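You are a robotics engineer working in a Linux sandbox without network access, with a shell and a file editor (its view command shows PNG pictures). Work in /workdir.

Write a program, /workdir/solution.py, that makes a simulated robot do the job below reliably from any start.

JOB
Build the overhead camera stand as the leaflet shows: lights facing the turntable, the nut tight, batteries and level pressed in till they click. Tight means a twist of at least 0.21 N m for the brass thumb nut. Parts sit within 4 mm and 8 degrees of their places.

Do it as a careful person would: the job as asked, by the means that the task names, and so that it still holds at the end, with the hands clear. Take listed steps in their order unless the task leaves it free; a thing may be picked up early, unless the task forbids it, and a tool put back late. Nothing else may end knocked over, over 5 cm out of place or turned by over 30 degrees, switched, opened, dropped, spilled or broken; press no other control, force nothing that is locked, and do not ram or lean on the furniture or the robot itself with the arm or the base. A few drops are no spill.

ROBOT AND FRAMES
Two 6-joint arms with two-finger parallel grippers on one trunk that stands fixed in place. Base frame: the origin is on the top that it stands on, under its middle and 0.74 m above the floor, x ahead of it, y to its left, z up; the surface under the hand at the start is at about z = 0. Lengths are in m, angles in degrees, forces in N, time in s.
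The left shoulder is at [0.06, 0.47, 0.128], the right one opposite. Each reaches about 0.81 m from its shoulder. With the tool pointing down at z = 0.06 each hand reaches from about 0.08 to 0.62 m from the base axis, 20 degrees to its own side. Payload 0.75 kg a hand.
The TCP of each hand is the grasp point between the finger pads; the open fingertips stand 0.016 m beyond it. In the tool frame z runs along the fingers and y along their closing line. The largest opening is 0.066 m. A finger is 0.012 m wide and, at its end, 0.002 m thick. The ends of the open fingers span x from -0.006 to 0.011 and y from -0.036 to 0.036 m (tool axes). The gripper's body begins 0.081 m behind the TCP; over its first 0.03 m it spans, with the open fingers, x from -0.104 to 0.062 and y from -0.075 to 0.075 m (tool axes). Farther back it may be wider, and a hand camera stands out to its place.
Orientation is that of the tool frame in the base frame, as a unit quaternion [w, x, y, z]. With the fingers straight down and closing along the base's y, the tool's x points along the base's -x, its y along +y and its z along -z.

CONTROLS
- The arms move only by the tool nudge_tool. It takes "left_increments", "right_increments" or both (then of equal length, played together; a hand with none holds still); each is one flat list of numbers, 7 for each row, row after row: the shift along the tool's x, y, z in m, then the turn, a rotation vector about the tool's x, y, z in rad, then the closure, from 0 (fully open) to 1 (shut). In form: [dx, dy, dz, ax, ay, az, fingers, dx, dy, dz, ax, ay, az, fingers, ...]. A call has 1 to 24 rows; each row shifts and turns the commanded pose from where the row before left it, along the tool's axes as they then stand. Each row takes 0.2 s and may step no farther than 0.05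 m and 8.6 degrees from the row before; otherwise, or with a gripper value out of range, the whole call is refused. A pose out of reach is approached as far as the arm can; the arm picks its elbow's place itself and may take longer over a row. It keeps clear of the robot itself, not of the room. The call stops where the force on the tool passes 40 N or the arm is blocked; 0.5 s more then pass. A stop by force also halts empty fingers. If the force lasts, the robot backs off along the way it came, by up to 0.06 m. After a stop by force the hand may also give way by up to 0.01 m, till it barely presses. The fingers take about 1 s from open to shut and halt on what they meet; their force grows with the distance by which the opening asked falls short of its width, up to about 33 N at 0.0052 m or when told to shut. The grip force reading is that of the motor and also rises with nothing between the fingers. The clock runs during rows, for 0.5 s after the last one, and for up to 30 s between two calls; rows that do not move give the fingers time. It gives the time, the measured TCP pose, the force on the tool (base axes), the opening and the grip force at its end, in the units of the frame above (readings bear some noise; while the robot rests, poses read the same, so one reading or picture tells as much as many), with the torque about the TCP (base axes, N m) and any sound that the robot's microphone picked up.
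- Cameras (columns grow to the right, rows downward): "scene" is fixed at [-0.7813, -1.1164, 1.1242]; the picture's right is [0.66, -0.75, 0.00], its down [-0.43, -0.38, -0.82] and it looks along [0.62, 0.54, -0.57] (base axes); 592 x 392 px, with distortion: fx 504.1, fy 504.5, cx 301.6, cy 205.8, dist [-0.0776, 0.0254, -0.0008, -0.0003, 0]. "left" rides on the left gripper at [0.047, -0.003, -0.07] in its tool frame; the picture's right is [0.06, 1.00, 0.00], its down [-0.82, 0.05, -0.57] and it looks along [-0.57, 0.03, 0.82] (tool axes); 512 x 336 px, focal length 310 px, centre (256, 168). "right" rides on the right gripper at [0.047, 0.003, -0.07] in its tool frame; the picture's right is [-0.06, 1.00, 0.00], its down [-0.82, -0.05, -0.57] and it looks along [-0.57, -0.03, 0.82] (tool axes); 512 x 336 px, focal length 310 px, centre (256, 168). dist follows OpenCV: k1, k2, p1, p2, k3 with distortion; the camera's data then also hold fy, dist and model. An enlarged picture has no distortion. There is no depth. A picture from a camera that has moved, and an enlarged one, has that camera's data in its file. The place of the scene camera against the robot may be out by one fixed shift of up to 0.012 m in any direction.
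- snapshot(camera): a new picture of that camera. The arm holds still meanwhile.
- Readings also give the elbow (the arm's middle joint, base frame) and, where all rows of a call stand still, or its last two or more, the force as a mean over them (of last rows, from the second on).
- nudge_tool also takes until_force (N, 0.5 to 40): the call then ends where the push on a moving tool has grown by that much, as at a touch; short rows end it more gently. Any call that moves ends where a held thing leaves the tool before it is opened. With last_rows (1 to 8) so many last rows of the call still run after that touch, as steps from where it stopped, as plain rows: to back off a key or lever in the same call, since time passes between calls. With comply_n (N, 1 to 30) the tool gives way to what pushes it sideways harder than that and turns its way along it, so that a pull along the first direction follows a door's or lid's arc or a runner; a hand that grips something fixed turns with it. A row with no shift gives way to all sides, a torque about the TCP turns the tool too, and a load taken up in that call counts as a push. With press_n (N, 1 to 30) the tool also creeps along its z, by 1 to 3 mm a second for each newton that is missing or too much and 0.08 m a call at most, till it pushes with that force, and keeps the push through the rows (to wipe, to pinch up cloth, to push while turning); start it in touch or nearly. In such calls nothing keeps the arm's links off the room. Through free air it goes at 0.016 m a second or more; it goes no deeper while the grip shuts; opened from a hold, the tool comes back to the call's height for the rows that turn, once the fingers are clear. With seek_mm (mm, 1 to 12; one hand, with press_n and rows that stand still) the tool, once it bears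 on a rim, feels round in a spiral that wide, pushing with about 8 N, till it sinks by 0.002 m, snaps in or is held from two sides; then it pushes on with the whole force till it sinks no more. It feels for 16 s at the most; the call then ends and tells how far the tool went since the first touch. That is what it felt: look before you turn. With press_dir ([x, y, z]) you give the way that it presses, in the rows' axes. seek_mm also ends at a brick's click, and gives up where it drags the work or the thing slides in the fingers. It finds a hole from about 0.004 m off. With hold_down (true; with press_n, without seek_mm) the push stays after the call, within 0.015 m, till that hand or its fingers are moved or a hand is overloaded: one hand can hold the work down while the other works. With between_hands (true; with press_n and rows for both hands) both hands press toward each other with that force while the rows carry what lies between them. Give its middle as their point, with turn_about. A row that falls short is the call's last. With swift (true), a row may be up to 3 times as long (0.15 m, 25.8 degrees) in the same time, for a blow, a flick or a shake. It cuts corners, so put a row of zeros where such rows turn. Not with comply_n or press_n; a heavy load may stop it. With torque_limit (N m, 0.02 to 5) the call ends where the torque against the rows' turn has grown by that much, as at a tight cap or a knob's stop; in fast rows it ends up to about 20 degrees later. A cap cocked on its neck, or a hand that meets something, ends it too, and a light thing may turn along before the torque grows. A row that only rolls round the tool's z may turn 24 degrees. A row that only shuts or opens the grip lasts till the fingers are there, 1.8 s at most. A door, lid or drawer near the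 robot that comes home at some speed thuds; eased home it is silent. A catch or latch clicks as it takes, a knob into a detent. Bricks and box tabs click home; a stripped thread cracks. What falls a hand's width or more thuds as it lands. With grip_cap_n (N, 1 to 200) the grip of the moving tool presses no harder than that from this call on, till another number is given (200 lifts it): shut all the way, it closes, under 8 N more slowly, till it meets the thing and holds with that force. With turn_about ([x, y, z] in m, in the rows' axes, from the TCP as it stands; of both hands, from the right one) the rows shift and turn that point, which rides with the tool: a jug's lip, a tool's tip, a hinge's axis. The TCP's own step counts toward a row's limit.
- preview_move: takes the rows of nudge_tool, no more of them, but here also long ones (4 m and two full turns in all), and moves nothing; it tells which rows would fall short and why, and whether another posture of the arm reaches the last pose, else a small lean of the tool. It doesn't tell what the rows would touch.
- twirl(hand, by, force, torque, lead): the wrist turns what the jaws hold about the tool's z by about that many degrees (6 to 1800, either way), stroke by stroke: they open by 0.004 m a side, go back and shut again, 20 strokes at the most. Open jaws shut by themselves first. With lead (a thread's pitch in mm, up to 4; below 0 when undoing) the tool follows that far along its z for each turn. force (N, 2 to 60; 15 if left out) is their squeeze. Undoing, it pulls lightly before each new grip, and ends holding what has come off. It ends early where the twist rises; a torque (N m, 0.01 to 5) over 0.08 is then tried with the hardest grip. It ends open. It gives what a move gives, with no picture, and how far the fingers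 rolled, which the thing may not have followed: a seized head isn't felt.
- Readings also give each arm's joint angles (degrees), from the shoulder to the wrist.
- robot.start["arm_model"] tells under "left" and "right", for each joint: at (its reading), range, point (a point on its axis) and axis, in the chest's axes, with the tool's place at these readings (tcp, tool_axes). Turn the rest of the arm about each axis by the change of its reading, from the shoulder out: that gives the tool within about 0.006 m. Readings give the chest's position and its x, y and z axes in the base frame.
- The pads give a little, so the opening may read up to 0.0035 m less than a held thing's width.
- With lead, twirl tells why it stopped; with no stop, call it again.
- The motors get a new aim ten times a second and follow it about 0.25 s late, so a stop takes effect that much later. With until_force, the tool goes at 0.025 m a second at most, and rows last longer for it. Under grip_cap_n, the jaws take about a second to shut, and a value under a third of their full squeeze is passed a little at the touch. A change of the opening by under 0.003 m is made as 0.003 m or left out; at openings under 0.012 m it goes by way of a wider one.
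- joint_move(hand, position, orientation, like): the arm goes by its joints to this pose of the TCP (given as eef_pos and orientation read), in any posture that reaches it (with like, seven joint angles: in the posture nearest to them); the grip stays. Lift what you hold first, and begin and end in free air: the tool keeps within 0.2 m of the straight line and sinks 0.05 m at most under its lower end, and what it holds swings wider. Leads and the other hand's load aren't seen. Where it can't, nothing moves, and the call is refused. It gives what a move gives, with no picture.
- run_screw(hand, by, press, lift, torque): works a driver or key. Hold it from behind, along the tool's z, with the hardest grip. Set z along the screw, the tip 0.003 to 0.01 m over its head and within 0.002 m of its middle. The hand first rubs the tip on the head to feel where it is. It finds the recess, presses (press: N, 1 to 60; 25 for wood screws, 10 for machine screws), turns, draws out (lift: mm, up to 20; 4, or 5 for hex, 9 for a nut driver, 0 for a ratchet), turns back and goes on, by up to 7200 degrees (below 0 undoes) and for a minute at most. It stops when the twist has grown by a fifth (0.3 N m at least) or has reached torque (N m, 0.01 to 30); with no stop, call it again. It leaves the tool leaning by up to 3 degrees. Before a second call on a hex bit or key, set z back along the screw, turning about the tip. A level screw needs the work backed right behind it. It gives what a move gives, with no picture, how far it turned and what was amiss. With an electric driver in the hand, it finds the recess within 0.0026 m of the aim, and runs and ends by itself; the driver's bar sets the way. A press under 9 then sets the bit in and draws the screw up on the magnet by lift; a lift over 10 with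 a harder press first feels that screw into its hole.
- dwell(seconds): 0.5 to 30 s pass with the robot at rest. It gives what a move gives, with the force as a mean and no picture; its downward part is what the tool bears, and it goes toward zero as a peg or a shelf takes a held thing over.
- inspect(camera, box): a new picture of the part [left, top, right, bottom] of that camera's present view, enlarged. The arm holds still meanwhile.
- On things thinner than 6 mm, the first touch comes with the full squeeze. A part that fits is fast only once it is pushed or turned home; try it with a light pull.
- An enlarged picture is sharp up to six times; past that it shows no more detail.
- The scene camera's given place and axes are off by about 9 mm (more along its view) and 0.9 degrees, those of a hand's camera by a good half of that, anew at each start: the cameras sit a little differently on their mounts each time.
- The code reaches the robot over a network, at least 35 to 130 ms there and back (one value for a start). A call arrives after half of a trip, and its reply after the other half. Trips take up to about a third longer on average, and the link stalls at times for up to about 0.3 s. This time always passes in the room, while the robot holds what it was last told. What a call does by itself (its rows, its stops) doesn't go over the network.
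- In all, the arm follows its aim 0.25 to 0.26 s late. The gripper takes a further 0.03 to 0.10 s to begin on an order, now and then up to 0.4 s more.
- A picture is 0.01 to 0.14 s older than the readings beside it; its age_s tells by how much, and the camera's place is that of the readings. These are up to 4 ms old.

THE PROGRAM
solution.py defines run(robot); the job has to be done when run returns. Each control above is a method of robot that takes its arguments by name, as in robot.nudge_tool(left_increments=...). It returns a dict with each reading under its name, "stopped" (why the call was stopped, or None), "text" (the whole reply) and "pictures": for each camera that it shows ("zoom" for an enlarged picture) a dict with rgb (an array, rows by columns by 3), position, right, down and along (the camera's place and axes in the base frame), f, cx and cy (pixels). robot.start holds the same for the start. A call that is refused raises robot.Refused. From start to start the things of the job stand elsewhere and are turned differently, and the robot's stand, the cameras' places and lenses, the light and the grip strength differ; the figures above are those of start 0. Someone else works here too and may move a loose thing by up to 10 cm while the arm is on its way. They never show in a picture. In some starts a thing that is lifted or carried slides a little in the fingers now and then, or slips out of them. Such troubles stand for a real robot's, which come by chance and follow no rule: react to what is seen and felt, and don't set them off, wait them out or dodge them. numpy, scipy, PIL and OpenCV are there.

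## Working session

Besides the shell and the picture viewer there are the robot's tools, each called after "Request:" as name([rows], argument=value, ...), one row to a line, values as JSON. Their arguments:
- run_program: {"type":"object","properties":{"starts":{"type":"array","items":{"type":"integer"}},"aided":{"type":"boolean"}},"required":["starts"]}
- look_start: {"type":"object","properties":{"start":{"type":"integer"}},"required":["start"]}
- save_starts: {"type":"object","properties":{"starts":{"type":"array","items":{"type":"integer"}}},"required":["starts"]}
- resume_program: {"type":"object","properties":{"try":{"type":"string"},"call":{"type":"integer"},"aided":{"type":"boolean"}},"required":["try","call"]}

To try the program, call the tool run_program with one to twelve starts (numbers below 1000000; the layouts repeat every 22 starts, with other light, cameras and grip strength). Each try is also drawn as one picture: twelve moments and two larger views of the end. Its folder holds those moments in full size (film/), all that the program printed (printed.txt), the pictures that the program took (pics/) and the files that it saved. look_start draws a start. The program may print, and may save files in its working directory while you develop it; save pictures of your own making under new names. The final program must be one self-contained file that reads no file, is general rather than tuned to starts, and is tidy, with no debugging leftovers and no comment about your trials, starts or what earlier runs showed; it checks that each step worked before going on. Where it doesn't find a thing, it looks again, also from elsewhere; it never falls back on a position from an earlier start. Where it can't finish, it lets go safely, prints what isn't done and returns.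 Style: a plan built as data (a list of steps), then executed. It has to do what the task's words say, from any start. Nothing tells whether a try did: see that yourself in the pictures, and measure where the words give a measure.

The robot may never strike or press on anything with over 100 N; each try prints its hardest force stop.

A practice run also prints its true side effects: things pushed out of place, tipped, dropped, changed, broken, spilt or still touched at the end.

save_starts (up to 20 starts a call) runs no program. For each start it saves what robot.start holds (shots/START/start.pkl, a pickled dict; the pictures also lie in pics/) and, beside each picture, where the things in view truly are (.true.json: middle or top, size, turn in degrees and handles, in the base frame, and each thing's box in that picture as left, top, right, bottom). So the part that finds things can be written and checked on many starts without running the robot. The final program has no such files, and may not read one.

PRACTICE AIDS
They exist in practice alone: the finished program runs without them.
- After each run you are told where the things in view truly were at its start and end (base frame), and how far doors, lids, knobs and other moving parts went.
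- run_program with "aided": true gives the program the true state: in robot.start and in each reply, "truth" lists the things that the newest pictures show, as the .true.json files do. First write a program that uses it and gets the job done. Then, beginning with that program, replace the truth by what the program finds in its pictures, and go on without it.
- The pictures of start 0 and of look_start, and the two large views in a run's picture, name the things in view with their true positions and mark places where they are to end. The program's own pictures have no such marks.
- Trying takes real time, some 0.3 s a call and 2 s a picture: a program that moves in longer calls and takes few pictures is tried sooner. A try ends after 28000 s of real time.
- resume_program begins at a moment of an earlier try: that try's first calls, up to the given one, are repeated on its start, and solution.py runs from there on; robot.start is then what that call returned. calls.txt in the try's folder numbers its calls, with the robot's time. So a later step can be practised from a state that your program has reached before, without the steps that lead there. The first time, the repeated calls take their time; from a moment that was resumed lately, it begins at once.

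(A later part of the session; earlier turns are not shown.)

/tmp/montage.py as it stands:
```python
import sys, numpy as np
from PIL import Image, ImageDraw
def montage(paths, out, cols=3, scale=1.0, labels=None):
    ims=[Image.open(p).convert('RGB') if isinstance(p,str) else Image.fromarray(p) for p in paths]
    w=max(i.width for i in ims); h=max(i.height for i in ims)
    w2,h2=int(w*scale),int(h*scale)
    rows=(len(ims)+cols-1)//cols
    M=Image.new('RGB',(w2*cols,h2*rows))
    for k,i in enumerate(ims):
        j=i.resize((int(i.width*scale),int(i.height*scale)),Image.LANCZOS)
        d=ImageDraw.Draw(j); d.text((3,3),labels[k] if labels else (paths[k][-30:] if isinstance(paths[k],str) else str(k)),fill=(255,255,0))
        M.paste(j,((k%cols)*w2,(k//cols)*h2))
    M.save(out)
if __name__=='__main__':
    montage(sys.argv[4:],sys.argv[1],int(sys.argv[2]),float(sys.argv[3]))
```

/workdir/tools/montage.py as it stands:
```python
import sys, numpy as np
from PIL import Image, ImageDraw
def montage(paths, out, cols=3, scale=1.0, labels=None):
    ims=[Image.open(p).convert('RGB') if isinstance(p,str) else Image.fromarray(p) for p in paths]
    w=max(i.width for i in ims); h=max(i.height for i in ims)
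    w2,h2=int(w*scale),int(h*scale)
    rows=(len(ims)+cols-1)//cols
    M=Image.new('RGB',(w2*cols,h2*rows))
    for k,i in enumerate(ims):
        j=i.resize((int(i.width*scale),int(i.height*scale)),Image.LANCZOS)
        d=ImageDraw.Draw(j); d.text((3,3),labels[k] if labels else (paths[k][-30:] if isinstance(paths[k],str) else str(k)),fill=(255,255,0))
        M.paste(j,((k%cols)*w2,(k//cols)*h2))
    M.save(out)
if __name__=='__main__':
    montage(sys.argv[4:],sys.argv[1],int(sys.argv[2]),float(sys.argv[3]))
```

View /workdir/pics/m1.png

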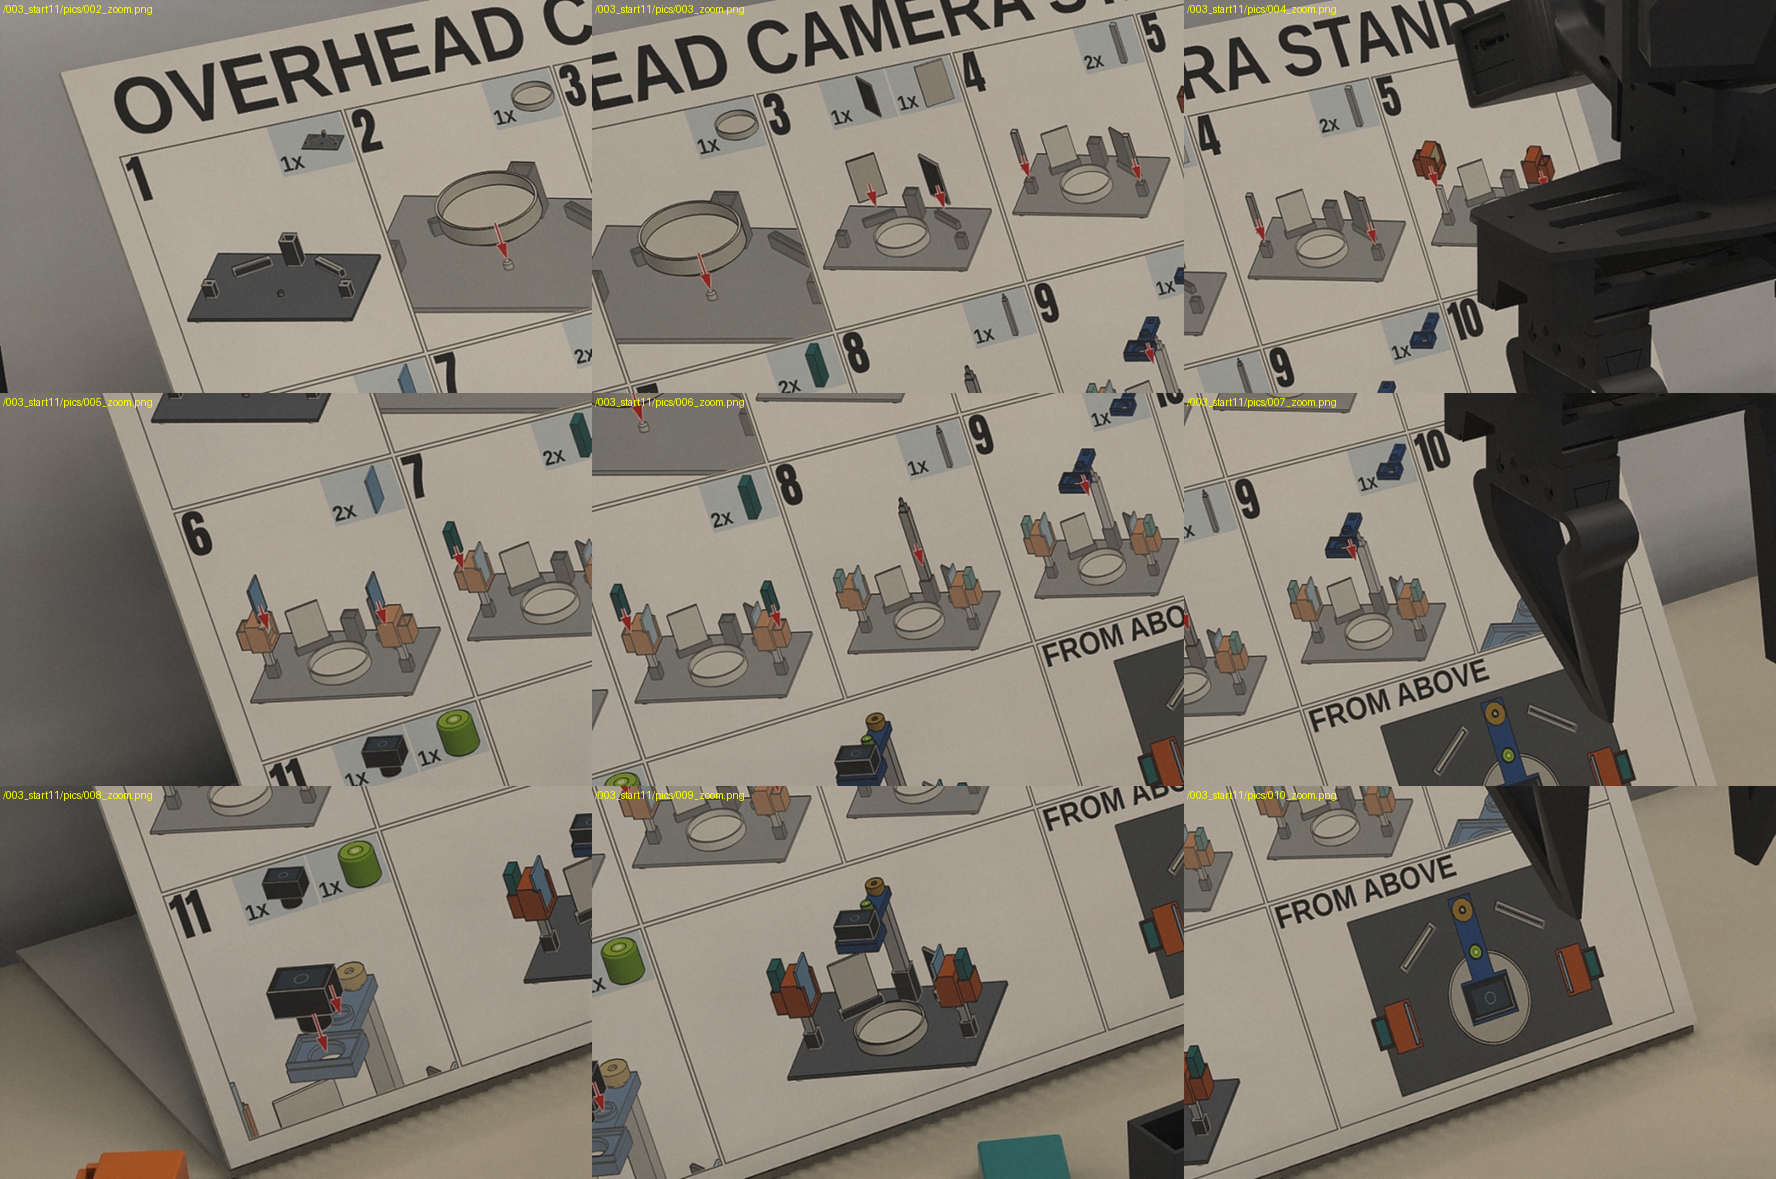

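```bash
cd /workdir
python3 - <<'EOF'
import json,glob,collections,pickle,numpy as np
sizes=collections.defaultdict(set)
pos=collections.defaultdict(list)
for s in range(20):
    th={}
    for c in ('scene','left','right'):
        for t in json.load(open(f'shots/{s}/pics/000_{c}.true.json'))['things']:
            th[(t['name'],tuple(t['centre']))]=t
    for t in th.values():
        sizes[t['name']].add((tuple(t['size']),t['tilt'],tuple(t.get('foot_top_z',()))))
        pos[t['name']].append((s,*t['centre'][:2],t['yaw']))
for k,v in sizes.items(): print(k,v)
for k,v in pos.items():
    a=np.array(v); print(k,len(a),'x',a[:,1].min(),a[:,1].max(),'y',a[:,2].min(),a[:,2].max())
for k in ('stand base','post block','light battery','camera arm'): print(k,pos[k])
for s in range(20):
    d=pickle.load(open(f'shots/{s}/start.pkl','rb'))
    p=d['pictures']
    print(s,p['scene']['position'],p['scene']['f'],p['left']['f'],p['right']['f'],p['left']['rgb'].shape,'dist' in p['left'],d['chest position'],d['arm_model']['left']['point'][1],d['left_eef_pos'],d['right_eef_pos'])
EOF
```

```text
stand base {((0.3, 0.205, 0.061), 0, (0.0, 0.061))}
turntable {((0.11, 0.11, 0.028), 0, (0.0, 0.028))}
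camera column {((0.02, 0.02, 0.187), 0, (0.006, 0.193))}
camera arm {((0.064, 0.146, 0.018), 0, (0.0, 0.019))}
small camera {((0.056, 0.038, 0.05), 0, (0.0, 0.05))}
light post {((0.012, 0.012, 0.08), 0, (0.006, 0.086))}
panel light {((0.056, 0.055, 0.05), 0, (0.0, 0.05))}
daylight diffuser {((0.048, 0.004, 0.064), 0, (0.006, 0.07))}
white bounce card {((0.06, 0.004, 0.085), 0, (0.006, 0.091))}
black bounce card {((0.06, 0.004, 0.085), 0, (0.006, 0.091))}
brass thumb nut {((0.028, 0.028, 0.016), 0, (0.0, 0.016))}
light battery {((0.03, 0.014, 0.056), 90, (0.0, 0.014))}
post block {((0.16, 0.06, 0.03), 0, (0.0, 0.03))}
bubble level {((0.018, 0.018, 0.016), 0, (0.0, 0.016))}
stand base 20 x 0.249 0.386 y -0.118 0.18
turntable 20 x 0.047 0.4 y -0.38 -0.046
camera column 20 x 0.201 0.44 y 0.247 0.619
camera arm 20 x -0.01 0.564 y -0.036 0.412
small camera 20 x 0.102 0.525 y -0.509 0.078
light post 40 x 0.147 0.488 y 0.245 0.62
panel light 40 x 0.062 0.573 y -0.038 0.601
daylight diffuser 38 x 0.198 0.411 y -0.545 -0.223
white bounce card 19 x 0.286 0.451 y -0.544 -0.214
black bounce card 20 x 0.322 0.49 y -0.553 -0.206
brass thumb nut 20 x 0.037 0.548 y -0.497 0.184
light battery 24 x 0.041 0.516 y -0.054 0.631
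post block 1 x 0.255 0.255 y 0.37 0.37
bubble level 18 x 0.05 0.533 y -0.578 0.225
stand base [(0, 0.309, -0.063, -88.0), (1, 0.249, -0.118, -158.0), (2, 0.272, -0.015, -92.0), (3, 0.258, -0.057, 19.0), (4, 0.318, 0.18, -90.0), (5, 0.333, 0.038, 87.0), (6, 0.312, -0.019, -90.0), (7, 0.339, 0.047, -77.0), (8, 0.301, 0.082, -90.0), (9, 0.303, -0.025, -84.0), (10, 0.351, -0.029, -94.0), (11, 0.267, 0.03, -90.0), (12, 0.308, -0.018, -93.0), (13, 0.386, -0.095, -88.0), (14, 0.302, -0.01, -93.0), (15, 0.267, 0.122, 4.0), (16, 0.281, 0.116, -94.0), (17, 0.317, 0.08, -90.0), (18, 0.303, -0.113, -86.0), (19, 0.321, -0.117, 91.0)]
post block [(0, 0.255, 0.37, -3.0)]
light battery [(0, 0.041, 0.144, 117.0), (1, 0.254, 0.189, 164.0), (2, 0.39, 0.306, 79.0), (3, 0.473, 0.142, -178.0), (4, 0.211, 0.514, -177.0), (5, 0.125, 0.074, -41.0), (5, 0.164, 0.177, 116.0), (6, 0.43, 0.211, -10.0), (6, 0.34, 0.333, -20.0), (7, 0.516, 0.448, -168.0), (8, 0.51, 0.403, -124.0), (9, 0.148, 0.315, -71.0), (10, 0.233, 0.494, -15.0), (11, 0.277, 0.248, -76.0), (12, 0.358, 0.272, -172.0), (12, 0.092, -0.032, 105.0), (13, 0.464, 0.388, -171.0), (14, 0.11, 0.279, -29.0), (15, 0.427, -0.048, -7.0), (15, 0.406, 0.631, 145.0), (16, 0.057, 0.607, -123.0), (17, 0.28, 0.423, -66.0), (18, 0.51, 0.266, -160.0), (19, 0.117, -0.054, 46.0)]
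camera arm [(0, 0.369, 0.149, 93.0), (1, 0.131, 0.128, 157.0), (2, 0.298, 0.195, -90.0), (3, 0.338, 0.17, -86.0), (4, 0.306, 0.412, -99.0), (5, -0.01, 0.159, 154.0), (6, 0.091, 0.234, 154.0), (7, 0.214, 0.299, -89.0), (8, 0.173, 0.291, -90.0), (9, 0.339, 0.229, -91.0), (10, 0.232, 0.198, 102.0), (11, 0.089, 0.269, 2.0), (12, 0.301, 0.192, -91.0), (13, 0.564, 0.208, 148.0), (14, 0.298, 0.195, -90.0), (15, 0.42, 0.304, -109.0), (16, 0.268, 0.354, -87.0), (17, 0.24, 0.336, -94.0), (18, 0.468, -0.036, 2.0), (19, 0.293, 0.123, -71.0)]
0 [-0.7813 -1.1164  1.1242] 504.1 310.3 310.3 (336, 512, 3) False [-0.0, 0.0, 0.128] [0.06, 0.47, 0.0] [0.4105, 0.3704, 0.2444] [0.387, -0.6269, 0.2007]
1 [-0.0731 -0.7014  0.8713] 486.5 310.3 310.3 (336, 512, 3) False [0.0001, -0.0001, 0.128] [0.06, 0.47, 0.0] [0.3311, 0.1234, 0.2131] [0.2622, -0.1203, 0.2753]
2 [-0.0818  0.3895  0.9846] 361.6 310.3 310.3 (336, 512, 3) False [0.0001, 0.0001, 0.128] [0.06, 0.47, 0.0] [0.3155, 0.2756, 0.2878] [0.3891, -0.6231, 0.1999]
3 [-0.2395 -0.8249  1.0609] 504.1 310.3 310.3 (336, 512, 3) False [-0.0001, -0.0001, 0.1281] [0.06, 0.47, 0.0] [0.2956, 0.1957, 0.2941] [0.2796, -0.0697, 0.2549]
4 [-0.1665 -0.4152  0.9235] 488.4 310.3 310.3 (336, 512, 3) False [0.0, -0.0001, 0.128] [0.06, 0.47, 0.0] [0.3494, 0.4769, 0.316] [0.3949, -0.4692, 0.2022]
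5 [-0.3346 -0.5552  0.8251] 430.1 310.3 310.3 (336, 512, 3) False [0.0001, 0.0001, 0.128] [0.06, 0.47, 0.0] [0.2953, 0.1951, 0.2549] [0.2813, -0.0563, 0.241]
6 [-0.0951 -0.5274  0.8995] 417.1 310.3 310.3 (336, 512, 3) False [-0.0001, 0.0002, 0.1279] [0.06, 0.47, 0.0] [0.3961, 0.3214, 0.2504] [0.2805, -0.0612, 0.2118]
7 [-0.0617 -0.4897  0.9461] 416.8 310.3 310.3 (336, 512, 3) False [-0.0, -0.0001, 0.1278] [0.06, 0.47, 0.0] [0.3249, 0.4768, 0.2737] [0.3957, -0.4711, 0.2673]
8 [-0.172  -0.4412  0.918 ] 477.0 310.3 310.3 (336, 512, 3) False [0.0001, -0.0002, 0.1279] [0.06, 0.47, 0.0] [0.3656, 0.3894, 0.2935] [0.3946, -0.4691, 0.2021]
9 [-0.3019 -0.8716  1.0691] 504.1 310.3 310.3 (336, 512, 3) False [0.0001, 0.0, 0.128] [0.06, 0.47, 0.0] [0.3678, 0.2898, 0.2375] [0.3825, -0.6386, 0.2547]
10 [-0.4515 -1.0045  0.8731] 504.1 310.3 310.3 (336, 512, 3) False [0.0001, 0.0001, 0.1281] [0.06, 0.47, 0.0] [0.3556, 0.306, 0.2825] [0.3878, -0.6246, 0.2034]
11 [-0.4051  0.5513  0.6236] 495.7 310.3 310.3 (336, 512, 3) False [-0.0, 0.0, 0.128] [0.06, 0.47, 0.0] [0.3615, 0.4098, 0.3156] [0.2857, -0.0246, 0.2112]
12 [-0.4639 -0.6701  0.6942] 375.1 310.3 310.3 (336, 512, 3) False [-0.0001, 0.0001, 0.1281] [0.06, 0.47, 0.0] [0.3567, 0.3133, 0.2613] [0.3831, -0.6347, 0.1987]
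13 [-0.0438 -0.8868  1.1867] 487.1 310.3 310.3 (336, 512, 3) False [-0.0001, -0.0, 0.1281] [0.06, 0.47, 0.0] [0.335, 0.2509, 0.2688] [0.3478, -0.0451, 0.212]
14 [-0.3461 -0.7707  0.9327] 504.1 310.3 310.3 (336, 512, 3) False [0.0, 0.0, 0.128] [0.06, 0.47, 0.0] [0.3442, 0.2375, 0.2471] [0.347, -0.054, 0.2109]
15 [-0.4842 -0.7885  0.9366] 504.1 310.3 310.3 (336, 512, 3) False [0.0, 0.0, 0.128] [0.06, 0.47, 0.0] [0.329, 0.4457, 0.3146] [0.3947, -0.4694, 0.2017]
16 [-0.3045  0.7208  0.8459] 362.3 310.3 310.3 (336, 512, 3) False [0.0, -0.0001, 0.1279] [0.06, 0.47, 0.0] [0.3502, 0.4369, 0.2436] [0.3947, -0.4697, 0.2022]
17 [-0.2941 -1.0472  0.848 ] 504.1 310.3 310.3 (336, 512, 3) False [0.0001, -0.0001, 0.1281] [0.06, 0.47, 0.0] [0.2731, 0.3177, 0.3341] [0.4101, -0.5658, 0.1982]
18 [-0.151  -0.6264  0.8191] 414.3 310.3 310.3 (336, 512, 3) False [-0.0001, 0.0002, 0.128] [0.06, 0.47, 0.0] [0.3233, 0.1417, 0.2125] [0.3248, -0.1369, 0.2592]
19 [-0.3661 -0.8119  0.9745] 504.1 310.3 310.3 (336, 512, 3) False [-0.0001, 0.0, 0.1281] [0.06, 0.47, 0.0] [0.3435, 0.0756, 0.2119] [0.358, -0.214, 0.2143]
```

```bash
cd /workdir && cat > solution.py <<'EOF'
import numpy as np, os, time
from scipy.spatial.transform import Rotation as Rot
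np.set_printoptions(precision=2,suppress=True,linewidth=200)
def pose(r,h):
    q=r[h+"_orientation"]; return np.array(r[h+"_eef_pos"]), Rot.from_quat([q[1],q[2],q[3],q[0]]).as_matrix()
def run(robot):
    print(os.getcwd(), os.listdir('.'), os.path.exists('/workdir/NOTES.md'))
    h="left"
    p0,R0=pose(robot.start,h)
    def show(tag,r):
        p,R=pose(r,h)
        print(tag,'t',r['t'],'dp',R0.T@(p-p0)*1000,'dr',Rot.from_matrix(R0.T@R).as_rotvec(degrees=True),'F',r[h+'_wrist_force'],r[h+'_joint angles'],r['stopped'])
    def n(tag,rows,**k):
        r=robot.nudge_tool(left_increments=[float(x) for row in rows for x in row],**k); show(tag,r); return r
    r=n('zero',[[0,0,0,0,0,0,0]])
    print(r['text']); print(r.keys(), r['pictures'].keys())
    n('zero',[[0,0,0,0,0,0,0]])
    for ax in range(3):
        for sgn in (1,-1):
            for k in range(6):
                row=[0]*7; row[ax]=0.001*sgn
                n(f'ax{ax} {sgn}',[row])
    for ax in range(3,6):
        for sgn in (1,-1):
            for k in range(3):
                row=[0]*7; row[ax]=np.radians(1)*sgn
                n(f'ax{ax} {sgn}',[row])
    n('down100',[[0,0,0.025,0,0,0,0]]*4)
    show('dwell',robot.dwell(seconds=2))
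    n('up100',[[0,0,-0.025,0,0,0,0]]*4)
    show('dwell',robot.dwell(seconds=2))
    n('y100',[[0,-0.025,0,0,0,0,0]]*4)
    n('y-100',[[0,0.025,0,0,0,0,0]]*4)
    n('x100',[[-0.025,0,0,0,0,0,0]]*4)
    n('x-100',[[0.025,0,0,0,0,0,0]]*4)
    print(robot.preview_move(left_increments=[0,-0.8,0,0,0,0,0]))
    print([a for a in dir(robot) if not a.startswith('_')])
EOF
```

```text
(no output)
```

Request:
run_program(starts=[4])

```text
start 4: the program ran to its end; ended at 56 s after 65 calls; force stops 0; side effects: none; picture: runs/004_start4/film.png
truly, at the start (base frame, m): stand base middle [0.318, 0.18, 0.031], turned -90.0 degrees; turntable middle [0.196, -0.046, 0.014], turned -177.0 degrees; camera column middle [0.225, 0.619, 0.1], turned -91.0 degrees; camera arm middle [0.306, 0.412, 0.009], turned -99.0 degrees; small camera middle [0.477, 0.078, 0.025], turned -170.0 degrees; light post middle [0.17, 0.62, 0.046], turned -91.0 degrees; panel light middle [0.403, 0.601, 0.025], turned -22.0 degrees; daylight diffuser middle [0.265, -0.231, 0.038], turned -79.0 degrees; light post middle [0.28, 0.618, 0.046], turned -91.0 degrees; panel light middle [0.417, 0.505, 0.025], turned 166.0 degrees; daylight diffuser middle [0.309, -0.223, 0.038], turned -79.0 degrees; white bounce card middle [0.352, -0.214, 0.049], turned -79.0 degrees; black bounce card middle [0.395, -0.206, 0.049], turned -79.0 degrees; brass thumb nut middle [0.537, -0.078, 0.008], turned -84.0 degrees; bubble level middle [0.5, -0.199, 0.008], turned -41.0 degrees; light battery middle [0.211, 0.514, 0.007], turned -177.0 degrees
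truly, at the end (base frame, m): stand base middle [0.318, 0.18, 0.031], turned -90.0 degrees; turntable middle [0.196, -0.046, 0.014], turned -177.0 degrees; camera column middle [0.225, 0.619, 0.1], turned -91.0 degrees; camera arm middle [0.306, 0.412, 0.009], turned -99.0 degrees; small camera middle [0.477, 0.078, 0.025], turned -170.0 degrees; light post middle [0.17, 0.62, 0.046], turned -91.0 degrees; panel light middle [0.403, 0.601, 0.025], turned -22.0 degrees; daylight diffuser middle [0.265, -0.231, 0.038], turned -79.0 degrees; light post middle [0.28, 0.618, 0.046], turned -91.0 degrees; panel light middle [0.417, 0.505, 0.025], turned 166.0 degrees; daylight diffuser middle [0.309, -0.223, 0.038], turned -79.0 degrees; white bounce card middle [0.352, -0.214, 0.049], turned -79.0 degrees; black bounce card middle [0.395, -0.206, 0.049], turned -79.0 degrees; brass thumb nut middle [0.537, -0.078, 0.008], turned -84.0 degrees; bubble level middle [0.5, -0.199, 0.008], turned -41.0 degrees; light battery middle [0.211, 0.514, 0.007], turned -177.0 degrees
1] dr [0.11 2.41 0.  ] F [-0.3, -0.5, -1.1] [-1.4, -8.8, 0.0, 83.1, 0.0, 109.4, -1.4] None
ax4 -1 t 37.1 dp [-2.8   0.6   0.04] dr [ 0.    1.37 -0.11] F [5.0, 0.8, 3.7] [-1.4, -8.9, 0.0, 83.1, -0.1, 108.3, -1.4] None
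ax4 -1 t 37.8 dp [-2.51  0.7   0.45] dr [ 0.    0.46 -0.11] F [4.8, 0.4, 2.8] [-1.4, -9.6, 0.0, 83.9, -0.1, 107.4, -1.4] None
ax5 1 t 38.6 dp [-2.12  0.8   0.86] dr [-0.    0.11  0.46] F [4.6, 0.2, 3.4] [-1.4, -9.9, 0.0, 84.2, -0.1, 106.9, -2.0] None
ax5 1 t 39.4 dp [-1.92  0.2   0.86] dr [0.21 0.11 1.95] F [2.5, -1.3, 0.5] [-1.4, -9.9, 0.0, 84.3, 0.1, 107.0, -3.4] None
ax5 1 t 40.1 dp [-2.22  0.2   0.86] dr [0.2  0.   2.75] F [4.0, -0.8, 3.6] [-1.4, -9.9, 0.0, 84.3, 0.1, 106.9, -4.1] None
ax5 -1 t 41.0 dp [-1.92  0.8   0.96] dr [-0.14  0.    2.18] F [2.6, -0.3, 0.8] [-1.4, -9.9, 0.0, 84.3, -0.2, 106.9, -3.7] None
ax5 -1 t 41.7 dp [-2.22  0.3   0.96] dr [0.1  0.   1.61] F [3.9, 0.3, 3.2] [-1.4, -9.9, 0.0, 84.3, 0.0, 106.8, -3.1] None
ax5 -1 t 42.6 dp [-1.82  1.3   0.96] dr [-0.34  0.11  0.11] F [2.4, 0.7, 1.4] [-1.4, -9.9, 0.0, 84.3, -0.3, 106.9, -1.6] None
down100 t 43.9 dp [-0.69  0.7  99.31] dr [-0.12  0.23  0.23] F [4.8, -0.8, 1.4] [-1.4, -12.4, 0.0, 105.8, -0.1, 88.0, -1.6] None
dwell t 46.5 dp [ -0.21   0.4  100.42] dr [-0.12  0.11  0.23] F [4.3, 0.5, 1.5] [-1.4, -12.5, 0.0, 106.1, -0.1, 87.8, -1.6] None
up100 t 47.8 dp [2.14 0.5  2.84] dr [-0.12  0.11  0.11] F [-4.6, 0.4, -3.1] [-1.4, -10.8, 0.0, 85.5, -0.1, 106.6, -1.6] None
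dwell t 50.4 dp [1.96 0.6  1.94] dr [-0.    0.11  0.11] F [-3.5, -0.2, -3.5] [-1.4, -10.7, 0.0, 85.2, -0.1, 106.8, -1.6] None
y100 t 51.7 dp [  1.86 -97.5    2.04] dr [-0.46  0.11  0.22] F [-3.7, 1.5, -4.1] [17.5, -8.0, 0.0, 82.5, 0.0, 106.9, 17.2] None
y-100 t 53.1 dp [-2.74 -1.5   2.15] dr [0.11 0.11 0.  ] F [3.1, -0.3, 2.4] [-1.1, -9.7, 0.0, 84.3, 0.0, 106.8, -1.1] None
x100 t 54.5 dp [-98.23   0.4    0.44] dr [0.11 0.34 0.12] F [-6.2, 0.1, -4.2] [-1.1, 9.8, 0.0, 60.7, 0.0, 110.9, -1.2] None
x-100 t 55.8 dp [-2.39 -1.5  -0.65] dr [0.11 0.11 0.12] F [3.9, 0.0, 3.7] [-1.1, -9.8, 0.0, 83.9, 0.0, 107.2, -1.2] None
{'stopped': None, 'text': 'left hand would fall short: row 1 (row 1: joint 5 at its end (1 is at the shoulder); short by 0.433 m and 0.0 degrees; no clear posture reaches the last pose from here)', 'left hand would fall short': 'row 1 (row 1: joint 5 at its end (1 is at the shoulder); short by 0.433 m and 0.0 degrees; no clear posture reaches the last pose from here)', 'pictures': {}}
['Refused', 'start']
```

```bash
cd /workdir && d=$(ls -d runs/* | tail -1) && cat $d/printed.txt && ls $d/pics | wc -l
```

```text
/workdir/runs/004_start4 ['.link', 'solution.py', 'printed.txt', 'pics'] True
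zero t 0.8 dp [ 0.9   0.   -0.08] dr [0.   0.11 0.  ] F [-2.0, 0.1, -2.5] [-1.3, -10.4, 0.0, 84.5, -0.1, 107.2, -1.4] None
t: 0.8
left_eef_pos: [0.3485, 0.4769, 0.3161]
left_orientation: [-0.011, 0.0, 1.0, 0.0]
left_wrist_force: [-2.0, 0.1, -2.5]
left_mean force: [-1.77, -0.05, -1.48]
left_torque: [0.03, -0.08, 0.0]
left_finger_gap: 0.0661
left_gripper_force: 0.1
left_joint angles: [-1.3, -10.4, 0.0, 84.5, -0.1, 107.2, -1.4]
left_elbow: [0.065, 0.47, 0.4341]
right_eef_pos: [0.3949, -0.4696, 0.2022]
right_orientation: [-0.01, 0.003, 1.0, 0.0]
right_wrist_force: [-0.1, -1.3, 0.5]
right_mean force: [-0.23, -0.43, 0.12]
right_torque: [0.05, -0.02, 0.04]
right_finger_gap: 0.0661
right_gripper_force: 0.0
right_joint angles: [0.1, -3.6, 0.0, 99.3, 0.0, 85.5, 0.3]
right_elbow: [0.1001, -0.47, 0.4308]
left joints allow a turn about the tool's z of: [170.0, -170.0]
chest position: [0.0, -0.0001, 0.128]
chest axes: [[1.0, 0.0, 0.0], [0.0, 1.0, 0.0], [0.0, 0.0, 1.0]]
dict_keys(['stopped', 'text', 't', 'left_eef_pos', 'left_orientation', 'left_wrist_force', 'left_mean force', 'left_torque', 'left_finger_gap', 'left_gripper_force', 'left_joint angles', 'left_elbow', 'right_eef_pos', 'right_orientation', 'right_wrist_force', 'right_mean force', 'right_torque', 'right_finger_gap', 'right_gripper_force', 'right_joint angles', 'right_elbow', "left joints allow a turn about the tool's z of", 'chest position', 'chest axes', 'pictures']) dict_keys([])
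zero t 1.5 dp [ 0.9   0.   -0.08] dr [0.   0.11 0.  ] F [-2.8, -0.4, -2.8] [-1.3, -10.4, 0.0, 84.5, -0.1, 107.2, -1.4] None
ax0 1 t 2.3 dp [ 0.8   0.   -0.18] dr [0.   0.11 0.  ] F [-1.7, 0.0, -1.0] [-1.3, -10.4, 0.0, 84.5, -0.1, 107.2, -1.4] None
ax0 1 t 3.0 dp [ 0.8   0.   -0.18] dr [0.   0.11 0.  ] F [1.9, 0.4, 1.8] [-1.3, -10.3, 0.0, 84.5, -0.1, 107.2, -1.4] None
ax0 1 t 3.8 dp [1.   0.   0.12] dr [0.   0.11 0.  ] F [3.4, -0.9, 3.7] [-1.3, -10.4, 0.0, 84.5, -0.1, 107.2, -1.4] None
ax0 1 t 4.5 dp [ 1.57 -0.1   1.63] dr [0.   0.46 0.  ] F [4.5, 0.6, 3.5] [-1.3, -10.4, 0.0, 84.9, -0.1, 107.1, -1.4] None
ax0 1 t 5.3 dp [2.39 0.   0.45] dr [0.   0.11 0.  ] F [4.1, -0.2, 3.8] [-1.3, -10.7, 0.0, 85.0, -0.1, 107.0, -1.4] None
ax0 1 t 6.1 dp [2.9  0.1  0.16] dr [-0.11  0.11 -0.  ] F [5.6, 0.3, 3.9] [-1.3, -10.8, 0.0, 85.0, -0.1, 107.0, -1.4] None
ax0 -1 t 6.8 dp [3.   0.1  0.26] dr [-0.11  0.11 -0.  ] F [3.8, 0.8, 3.2] [-1.3, -10.8, 0.0, 85.1, -0.1, 107.0, -1.4] None
ax0 -1 t 7.6 dp [2.99 0.1  0.36] dr [-0.11  0.11 -0.  ] F [2.7, 0.2, 1.9] [-1.3, -10.9, 0.0, 85.1, -0.1, 107.0, -1.4] None
ax0 -1 t 8.3 dp [3.09 0.1  0.36] dr [-0.11  0.11 -0.  ] F [2.3, 1.0, 1.3] [-1.3, -10.9, 0.0, 85.1, -0.1, 107.0, -1.4] None
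ax0 -1 t 9.1 dp [3.09 0.1  0.46] dr [-0.11  0.11 -0.  ] F [-0.7, 0.2, -1.4] [-1.3, -10.9, 0.0, 85.1, -0.1, 107.0, -1.4] None
ax0 -1 t 9.8 dp [2.69 0.4  0.75] dr [-0.11  0.11 -0.  ] F [-3.6, -0.4, -2.7] [-1.3, -10.8, 0.0, 85.1, -0.1, 107.0, -1.4] None
ax0 -1 t 10.6 dp [2.59 0.4  0.65] dr [-0.11  0.11 -0.  ] F [-3.8, 0.3, -2.4] [-1.3, -10.8, 0.0, 85.1, -0.1, 107.0, -1.4] None
ax1 1 t 11.4 dp [1.97 0.2  1.54] dr [-0.11  0.23 -0.  ] F [-3.9, -0.9, -2.4] [-1.4, -10.6, 0.0, 85.1, -0.1, 107.0, -1.4] None
ax1 1 t 12.1 dp [1.87 0.5  1.44] dr [-0.11  0.23 -0.  ] F [-4.4, -0.9, -3.7] [-1.4, -10.6, 0.0, 85.0, -0.1, 107.0, -1.5] None
ax1 1 t 12.9 dp [1.88 1.4  1.14] dr [-0.11  0.11 -0.  ] F [-2.4, -0.4, -2.6] [-1.6, -10.6, 0.0, 85.0, -0.1, 107.0, -1.7] None
ax1 1 t 13.6 dp [1.78 2.1  1.04] dr [-0.11  0.11 -0.  ] F [-2.2, -0.6, -2.1] [-1.8, -10.6, 0.0, 85.0, -0.1, 107.0, -1.9] None
ax1 1 t 14.4 dp [1.89 3.2  0.74] dr [0.   0.11 0.  ] F [-2.8, -1.3, -2.3] [-2.0, -10.6, 0.0, 85.0, -0.1, 107.0, -2.0] None
ax1 1 t 15.1 dp [1.68 4.2  0.93] dr [0.   0.11 0.  ] F [-2.4, -1.3, -2.6] [-2.2, -10.6, 0.0, 84.9, -0.1, 107.0, -2.2] None
ax1 -1 t 15.9 dp [1.58 4.2  0.83] dr [0.   0.11 0.  ] F [-2.0, -0.6, -2.2] [-2.2, -10.6, 0.0, 84.9, -0.1, 107.0, -2.2] None
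ax1 -1 t 16.7 dp [1.59 4.2  0.73] dr [-0.11  0.11 -0.  ] F [-4.2, 0.0, -3.1] [-2.2, -10.6, 0.0, 84.9, -0.1, 107.0, -2.2] None
ax1 -1 t 17.4 dp [1.49 4.1  0.63] dr [-0.11  0.   -0.  ] F [-3.2, 0.4, -4.0] [-2.1, -10.6, 0.0, 84.9, -0.1, 107.0, -2.2] None
ax1 -1 t 18.2 dp [1.69 3.6  0.63] dr [-0.11  0.   -0.  ] F [-2.9, 0.4, -3.5] [-2.0, -10.6, 0.0, 84.8, -0.1, 107.0, -2.0] None
ax1 -1 t 18.9 dp [1.89 2.6  0.34] dr [-0.11  0.   -0.  ] F [-3.2, 0.3, -3.0] [-1.8, -10.6, 0.0, 84.8, -0.1, 107.0, -1.8] None
ax1 -1 t 19.7 dp [1.49 0.9  0.73] dr [-0.11  0.11 -0.  ] F [-3.7, 1.3, -4.6] [-1.5, -10.5, 0.0, 84.8, -0.1, 107.0, -1.5] None
ax2 1 t 20.4 dp [1.29 0.9  0.63] dr [-0.11  0.   -0.  ] F [-1.2, 0.2, -0.7] [-1.5, -10.5, 0.0, 84.8, -0.1, 107.0, -1.5] None
ax2 1 t 21.2 dp [0.59 0.8  0.61] dr [-0.11 -0.11 -0.  ] F [-0.6, 0.2, -0.3] [-1.4, -10.5, 0.0, 84.8, -0.1, 106.8, -1.5] None
ax2 1 t 21.9 dp [-0.01  1.    0.6 ] dr [-0.11 -0.34 -0.  ] F [2.2, 0.1, 3.2] [-1.4, -10.5, 0.0, 84.8, -0.1, 106.6, -1.5] None
ax2 1 t 22.7 dp [-0.54  0.9   1.79] dr [-0.11 -0.34 -0.  ] F [1.5, 0.8, 3.8] [-1.4, -10.5, 0.0, 85.0, -0.1, 106.3, -1.5] None
ax2 1 t 23.5 dp [-0.95  0.8   2.68] dr [-0.11 -0.46 -0.  ] F [2.1, 0.1, 3.1] [-1.4, -10.5, 0.0, 85.2, -0.1, 106.1, -1.5] None
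ax2 1 t 24.2 dp [-0.98  0.6   4.18] dr [-0.11 -0.23 -0.  ] F [2.7, 0.5, 2.6] [-1.4, -10.5, 0.0, 85.5, -0.1, 105.9, -1.5] None
ax2 -1 t 25.0 dp [-0.99  0.6   4.58] dr [-0.11 -0.23 -0.  ] F [2.8, 0.8, 2.9] [-1.4, -10.5, 0.0, 85.6, -0.1, 105.9, -1.5] None
ax2 -1 t 25.7 dp [0.11 0.7  4.7 ] dr [-0.11  0.   -0.  ] F [-2.1, 0.8, -2.7] [-1.4, -10.5, 0.0, 85.6, -0.1, 106.1, -1.5] None
ax2 -1 t 26.5 dp [0.71 0.5  4.52] dr [-0.11  0.23 -0.  ] F [-2.4, 0.9, -2.3] [-1.4, -10.5, 0.0, 85.6, -0.1, 106.4, -1.5] None
ax2 -1 t 27.2 dp [1.23 0.6  3.53] dr [-0.11  0.23 -0.  ] F [-4.4, -0.1, -4.2] [-1.4, -10.5, 0.0, 85.4, -0.1, 106.6, -1.5] None
ax2 -1 t 28.0 dp [1.55 0.7  2.73] dr [-0.11  0.34 -0.  ] F [-3.5, 0.3, -3.7] [-1.4, -10.5, 0.0, 85.2, -0.1, 106.8, -1.5] None
ax2 -1 t 28.8 dp [1.45 0.7  2.53] dr [-0.11  0.23 -0.  ] F [-2.7, 0.6, -3.8] [-1.4, -10.5, 0.0, 85.2, -0.1, 106.8, -1.5] None
ax3 1 t 29.5 dp [ 1.87 -1.1   1.54] dr [0.8  0.34 0.01] F [-3.8, 0.0, -3.6] [-1.7, -10.5, 0.0, 85.0, 0.8, 107.1, -1.5] None
ax3 1 t 30.3 dp [ 1.78 -1.3   1.24] dr [1.72 0.23 0.02] F [-2.3, -1.1, -2.4] [-2.2, -10.5, 0.0, 85.0, 1.7, 107.1, -1.8] None
ax3 1 t 31.0 dp [ 1.78 -1.2   1.04] dr [2.63 0.23 0.03] F [-3.5, -1.2, -4.2] [-2.9, -10.5, 0.0, 84.9, 2.6, 107.1, -2.1] None
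ax3 -1 t 31.8 dp [ 1.78 -0.3   1.14] dr [ 2.29  0.34 -0.09] F [-3.5, -0.2, -4.7] [-2.9, -10.5, 0.0, 84.9, 2.3, 107.2, -2.1] None
ax3 -1 t 32.5 dp [1.58 0.6  1.23] dr [ 0.92  0.34 -0.11] F [-1.8, 1.3, -2.4] [-2.1, -10.5, 0.0, 84.9, 0.9, 107.1, -1.7] None
ax3 -1 t 33.3 dp [1.28 0.3  1.13] dr [ 0.23  0.23 -0.11] F [-2.8, 0.6, -1.9] [-1.5, -10.5, 0.0, 84.9, 0.1, 107.1, -1.4] None
ax4 1 t 34.1 dp [1.57 0.8  1.33] dr [-0.11  1.03 -0.12] F [-3.5, 0.4, -4.4] [-1.4, -10.0, 0.0, 84.5, -0.2, 107.8, -1.4] None
ax4 1 t 34.8 dp [1.87 0.9  1.44] dr [-0.11  2.29 -0.12] F [-4.4, 0.2, -4.3] [-1.4, -9.3, 0.0, 83.8, -0.2, 108.9, -1.4] None
ax4 1 t 35.6 dp [1.99 0.8  0.54] dr [-0.11  2.87 -0.12] F [-4.3, 0.6, -4.2] [-1.4, -8.9, 0.0, 83.2, -0.2, 109.7, -1.4] None
ax4 -1 t 36.3 dp [0.39 0.2  0.41] dr [0.11 2.41 0.  ] F [-0.3, -0.5, -1.1] [-1.4, -8.8, 0.0, 83.1, 0.0, 109.4, -1.4] None
ax4 -1 t 37.1 dp [-2.8   0.6   0.04] dr [ 0.    1.37 -0.11] F [5.0, 0.8, 3.7] [-1.4, -8.9, 0.0, 83.1, -0.1, 108.3, -1.4] None
ax4 -1 t 37.8 dp [-2.51  0.7   0.45] dr [ 0.    0.46 -0.11] F [4.8, 0.4, 2.8] [-1.4, -9.6, 0.0, 83.9, -0.1, 107.4, -1.4] None
ax5 1 t 38.6 dp [-2.12  0.8   0.86] dr [-0.    0.11  0.46] F [4.6, 0.2, 3.4] [-1.4, -9.9, 0.0, 84.2, -0.1, 106.9, -2.0] None
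ax5 1 t 39.4 dp [-1.92  0.2   0.86] dr [0.21 0.11 1.95] F [2.5, -1.3, 0.5] [-1.4, -9.9, 0.0, 84.3, 0.1, 107.0, -3.4] None
ax5 1 t 40.1 dp [-2.22  0.2   0.86] dr [0.2  0.   2.75] F [4.0, -0.8, 3.6] [-1.4, -9.9, 0.0, 84.3, 0.1, 106.9, -4.1] None
ax5 -1 t 41.0 dp [-1.92  0.8   0.96] dr [-0.14  0.    2.18] F [2.6, -0.3, 0.8] [-1.4, -9.9, 0.0, 84.3, -0.2, 106.9, -3.7] None
ax5 -1 t 41.7 dp [-2.22  0.3   0.96] dr [0.1  0.   1.61] F [3.9, 0.3, 3.2] [-1.4, -9.9, 0.0, 84.3, 0.0, 106.8, -3.1] None
ax5 -1 t 42.6 dp [-1.82  1.3   0.96] dr [-0.34  0.11  0.11] F [2.4, 0.7, 1.4] [-1.4, -9.9, 0.0, 84.3, -0.3, 106.9, -1.6] None
down100 t 43.9 dp [-0.69  0.7  99.31] dr [-0.12  0.23  0.23] F [4.8, -0.8, 1.4] [-1.4, -12.4, 0.0, 105.8, -0.1, 88.0, -1.6] None
dwell t 46.5 dp [ -0.21   0.4  100.42] dr [-0.12  0.11  0.23] F [4.3, 0.5, 1.5] [-1.4, -12.5, 0.0, 106.1, -0.1, 87.8, -1.6] None
up100 t 47.8 dp [2.14 0.5  2.84] dr [-0.12  0.11  0.11] F [-4.6, 0.4, -3.1] [-1.4, -10.8, 0.0, 85.5, -0.1, 106.6, -1.6] None
dwell t 50.4 dp [1.96 0.6  1.94] dr [-0.    0.11  0.11] F [-3.5, -0.2, -3.5] [-1.4, -10.7, 0.0, 85.2, -0.1, 106.8, -1.6] None
y100 t 51.7 dp [  1.86 -97.5    2.04] dr [-0.46  0.11  0.22] F [-3.7, 1.5, -4.1] [17.5, -8.0, 0.0, 82.5, 0.0, 106.9, 17.2] None
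y-100 t 53.1 dp [-2.74 -1.5   2.15] dr [0.11 0.11 0.  ] F [3.1, -0.3, 2.4] [-1.1, -9.7, 0.0, 84.3, 0.0, 106.8, -1.1] None
x100 t 54.5 dp [-98.23   0.4    0.44] dr [0.11 0.34 0.12] F [-6.2, 0.1, -4.2] [-1.1, 9.8, 0.0, 60.7, 0.0, 110.9, -1.2] None
x-100 t 55.8 dp [-2.39 -1.5  -0.65] dr [0.11 0.11 0.12] F [3.9, 0.0, 3.7] [-1.1, -9.8, 0.0, 83.9, 0.0, 107.2, -1.2] None
{'stopped': None, 'text': 'left hand would fall short: row 1 (row 1: joint 5 at its end (1 is at the shoulder); short by 0.433 m and 0.0 degrees; no clear posture reaches the last pose from here)', 'left hand would fall short': 'row 1 (row 1: joint 5 at its end (1 is at the shoulder); short by 0.433 m and 0.0 degrees; no clear posture reaches the last pose from here)', 'pictures': {}}
['Refused', 'start']
6
```

```bash
cd /workdir
cat > tools/dev0.py <<'EOF'
import numpy as np, pickle, os
from scipy.spatial.transform import Rotation as Rot
np.set_printoptions(precision=2,suppress=True,linewidth=200)
def pose(r,h):
    q=r[h+"_orientation"]; return np.array(r[h+"_eef_pos"]), Rot.from_quat([q[1],q[2],q[3],q[0]]).as_matrix()
DOWN=np.diag([-1.,1,-1])
def Rz(a): return Rot.from_euler('z',a,degrees=True).as_matrix()
def Ry(a): return Rot.from_euler('y',a,degrees=True).as_matrix()
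def Rx(a): return Rot.from_euler('x',a,degrees=True).as_matrix()
CAMP={'left':np.array([0.047,-0.003,-0.07]),'right':np.array([0.047,0.003,-0.07])}
CAMA={'left':np.array([-0.57,0.03,0.82]),'right':np.array([-0.57,-0.03,0.82])}
class Dev:
    def __init__(s,robot):
        s.robot=robot; s.last=robot.start; s.cmd={h:pose(robot.start,h) for h in('left','right')}; s.grip={'left':0,'right':0}
        s.shots=[]; s.logf=open('log.txt','w')
    def log(s,*a): print(*a,file=s.logf,flush=True)
    def move(s,h,p,R,grip=None,step=0.04,**k):
        p0,R0=s.cmd[h]; p=np.array(p,float)
        if grip is not None: s.grip[h]=grip
        rv=Rot.from_matrix(R0.T@R).as_rotvec()
        n=int(max(1,np.ceil(np.linalg.norm(p-p0)/step),np.ceil(np.linalg.norm(rv)/np.radians(8))))
        rows=[]
        for i in range(n):
            Ri=R0@Rot.from_rotvec(rv*i/n).as_matrix()
            rows.append([*(Ri.T@(p-p0)/n),*(rv/n),s.grip[h]])
        for i in range(0,n,24):
            r=s.robot.nudge_tool(**{h+'_increments':[float(x) for row in rows[i:i+24] for x in row]},**k)
            s.last=r
            if r['stopped']:
                s.log('stopped',r['stopped']); s.cmd[h]=pose(r,h); return r
        s.cmd[h]=(p,R)
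        pm,Rm=pose(r,h)
        if np.linalg.norm(pm-p)>0.01: s.log('short',h,p,pm,r['text'][:300])
        return r
    def shot(s,cam,box=None,tag=''):
        if box is None: r=s.robot.snapshot(camera=cam); pic=r['pictures'][cam]
        else: r=s.robot.inspect(camera=cam,box=[int(x) for x in box]); pic=r['pictures']['zoom']
        s.shots.append(dict(tag=tag,cam=cam,box=box,pic=dict(pic),reading={k:v for k,v in s.last.items() if k!='pictures'},truth=r.get('truth')))
        return pic
    def save(s): pickle.dump(dict(shots=s.shots,start=dict(s.robot.start)),open('shots.pkl','wb'))
def proj(pic,P):
    d=np.asarray(P)-pic['position']; z=d@pic['along']
    return np.stack([pic['cx']+pic['f']*(d@pic['right'])/z,pic['cy']+pic['f']*(d@pic['down'])/z],-1)
EOF
cat > solution.py <<'EOF'
import sys; sys.path.insert(0,'/workdir/tools')
from dev0 import *
import cv2
def run(robot):
    d=Dev(robot)
    things={t['name']+str(i):t for i,t in enumerate(robot.start['truth']['things'] if isinstance(robot.start['truth'],dict) else robot.start['truth'])}
    d.log(robot.start['truth'])
    def view(h,name,P,yaw,pitch,dist,half):
        R=Rz(yaw)@DOWN@Ry(pitch)
        a=np.array([-0.40,0,0.917])
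        p=np.array(P)-R@(CAMP[h]+dist*a)
        p0,R0=d.cmd[h]
        zz=max(p0[2],p[2],0.26)
        d.move(h,[p0[0],p0[1],zz],R0); d.move(h,[p[0],p[1],zz],R); d.move(h,p,R)
        pic=d.shot(h,tag=name)
        u,v=proj(pic,P); w=310*half/dist
        d.shot(h,[max(0,u-w*1.5),max(0,v-w),min(512,u+w*1.5),min(336,v+w)],tag=name)
    for yaw,pitch in((0,20),(80,-5),(-80,-5)):
        view('left','base',[0.318,0.18,0.01],yaw,pitch,0.33,0.11)
        view('left','arm',[0.306,0.412,0.01],yaw,pitch,0.22,0.06)
        view('left','light1',[0.403,0.601,0.025],yaw,pitch,0.2,0.045)
        view('left','light2',[0.417,0.505,0.025],yaw,pitch,0.2,0.045)
        view('right','rack',[0.33,-0.218,0.04],yaw,pitch,0.25,0.08)
        view('right','turntable',[0.196,-0.046,0.014],yaw/2+40,pitch,0.25,0.07)
        d.move('right',[0.33,-0.3,0.28],DOWN)
    d.save()
EOF
```

```text
(no output)
```

Request:
run_program(starts=[4], aided=true)

```text
start 4: the program ran to its end; ended at 87 s after 93 calls; force stops 0; side effects: none; picture: runs/005_start4/film.png
truly, at the start (base frame, m): stand base middle [0.318, 0.18, 0.031], turned -90.0 degrees; turntable middle [0.196, -0.046, 0.014], turned -177.0 degrees; camera column middle [0.225, 0.619, 0.1], turned -91.0 degrees; camera arm middle [0.306, 0.412, 0.009], turned -99.0 degrees; small camera middle [0.477, 0.078, 0.025], turned -170.0 degrees; light post middle [0.17, 0.62, 0.046], turned -91.0 degrees; panel light middle [0.403, 0.601, 0.025], turned -22.0 degrees; daylight diffuser middle [0.265, -0.231, 0.038], turned -79.0 degrees; light post middle [0.28, 0.618, 0.046], turned -91.0 degrees; panel light middle [0.417, 0.505, 0.025], turned 166.0 degrees; daylight diffuser middle [0.309, -0.223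, 0.038], turned -79.0 degrees; white bounce card middle [0.352, -0.214, 0.049], turned -79.0 degrees; black bounce card middle [0.395, -0.206, 0.049], turned -79.0 degrees; brass thumb nut middle [0.537, -0.078, 0.008], turned -84.0 degrees; bubble level middle [0.5, -0.199, 0.008], turned -41.0 degrees; light battery middle [0.211, 0.514, 0.007], turned -177.0 degrees
truly, at the end (base frame, m): stand base middle [0.318, 0.18, 0.031], turned -90.0 degrees; turntable middle [0.196, -0.046, 0.014], turned -177.0 degrees; camera column middle [0.225, 0.619, 0.1], turned -91.0 degrees; camera arm middle [0.306, 0.412, 0.009], turned -99.0 degrees; small camera middle [0.477, 0.078, 0.025], turned -170.0 degrees; light post middle [0.17, 0.62, 0.046], turned -91.0 degrees; panel light middle [0.403, 0.601, 0.025], turned -22.0 degrees; daylight diffuser middle [0.265, -0.231, 0.038], turned -79.0 degrees; light post middle [0.28, 0.618, 0.046], turned -91.0 degrees; panel light middle [0.417, 0.505, 0.025], turned 166.0 degrees; daylight diffuser middle [0.309, -0.223, 0.038], turned -79.0 degrees; white bounce card middle [0.352, -0.214, 0.049], turned -79.0 degrees; black bounce card middle [0.395, -0.206, 0.049], turned -79.0 degrees; brass thumb nut middle [0.537, -0.078, 0.008], turned -84.0 degrees; bubble level middle [0.5, -0.199, 0.008], turned -41.0 degrees; light battery middle [0.211, 0.514, 0.007], turned -177.0 degrees
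```

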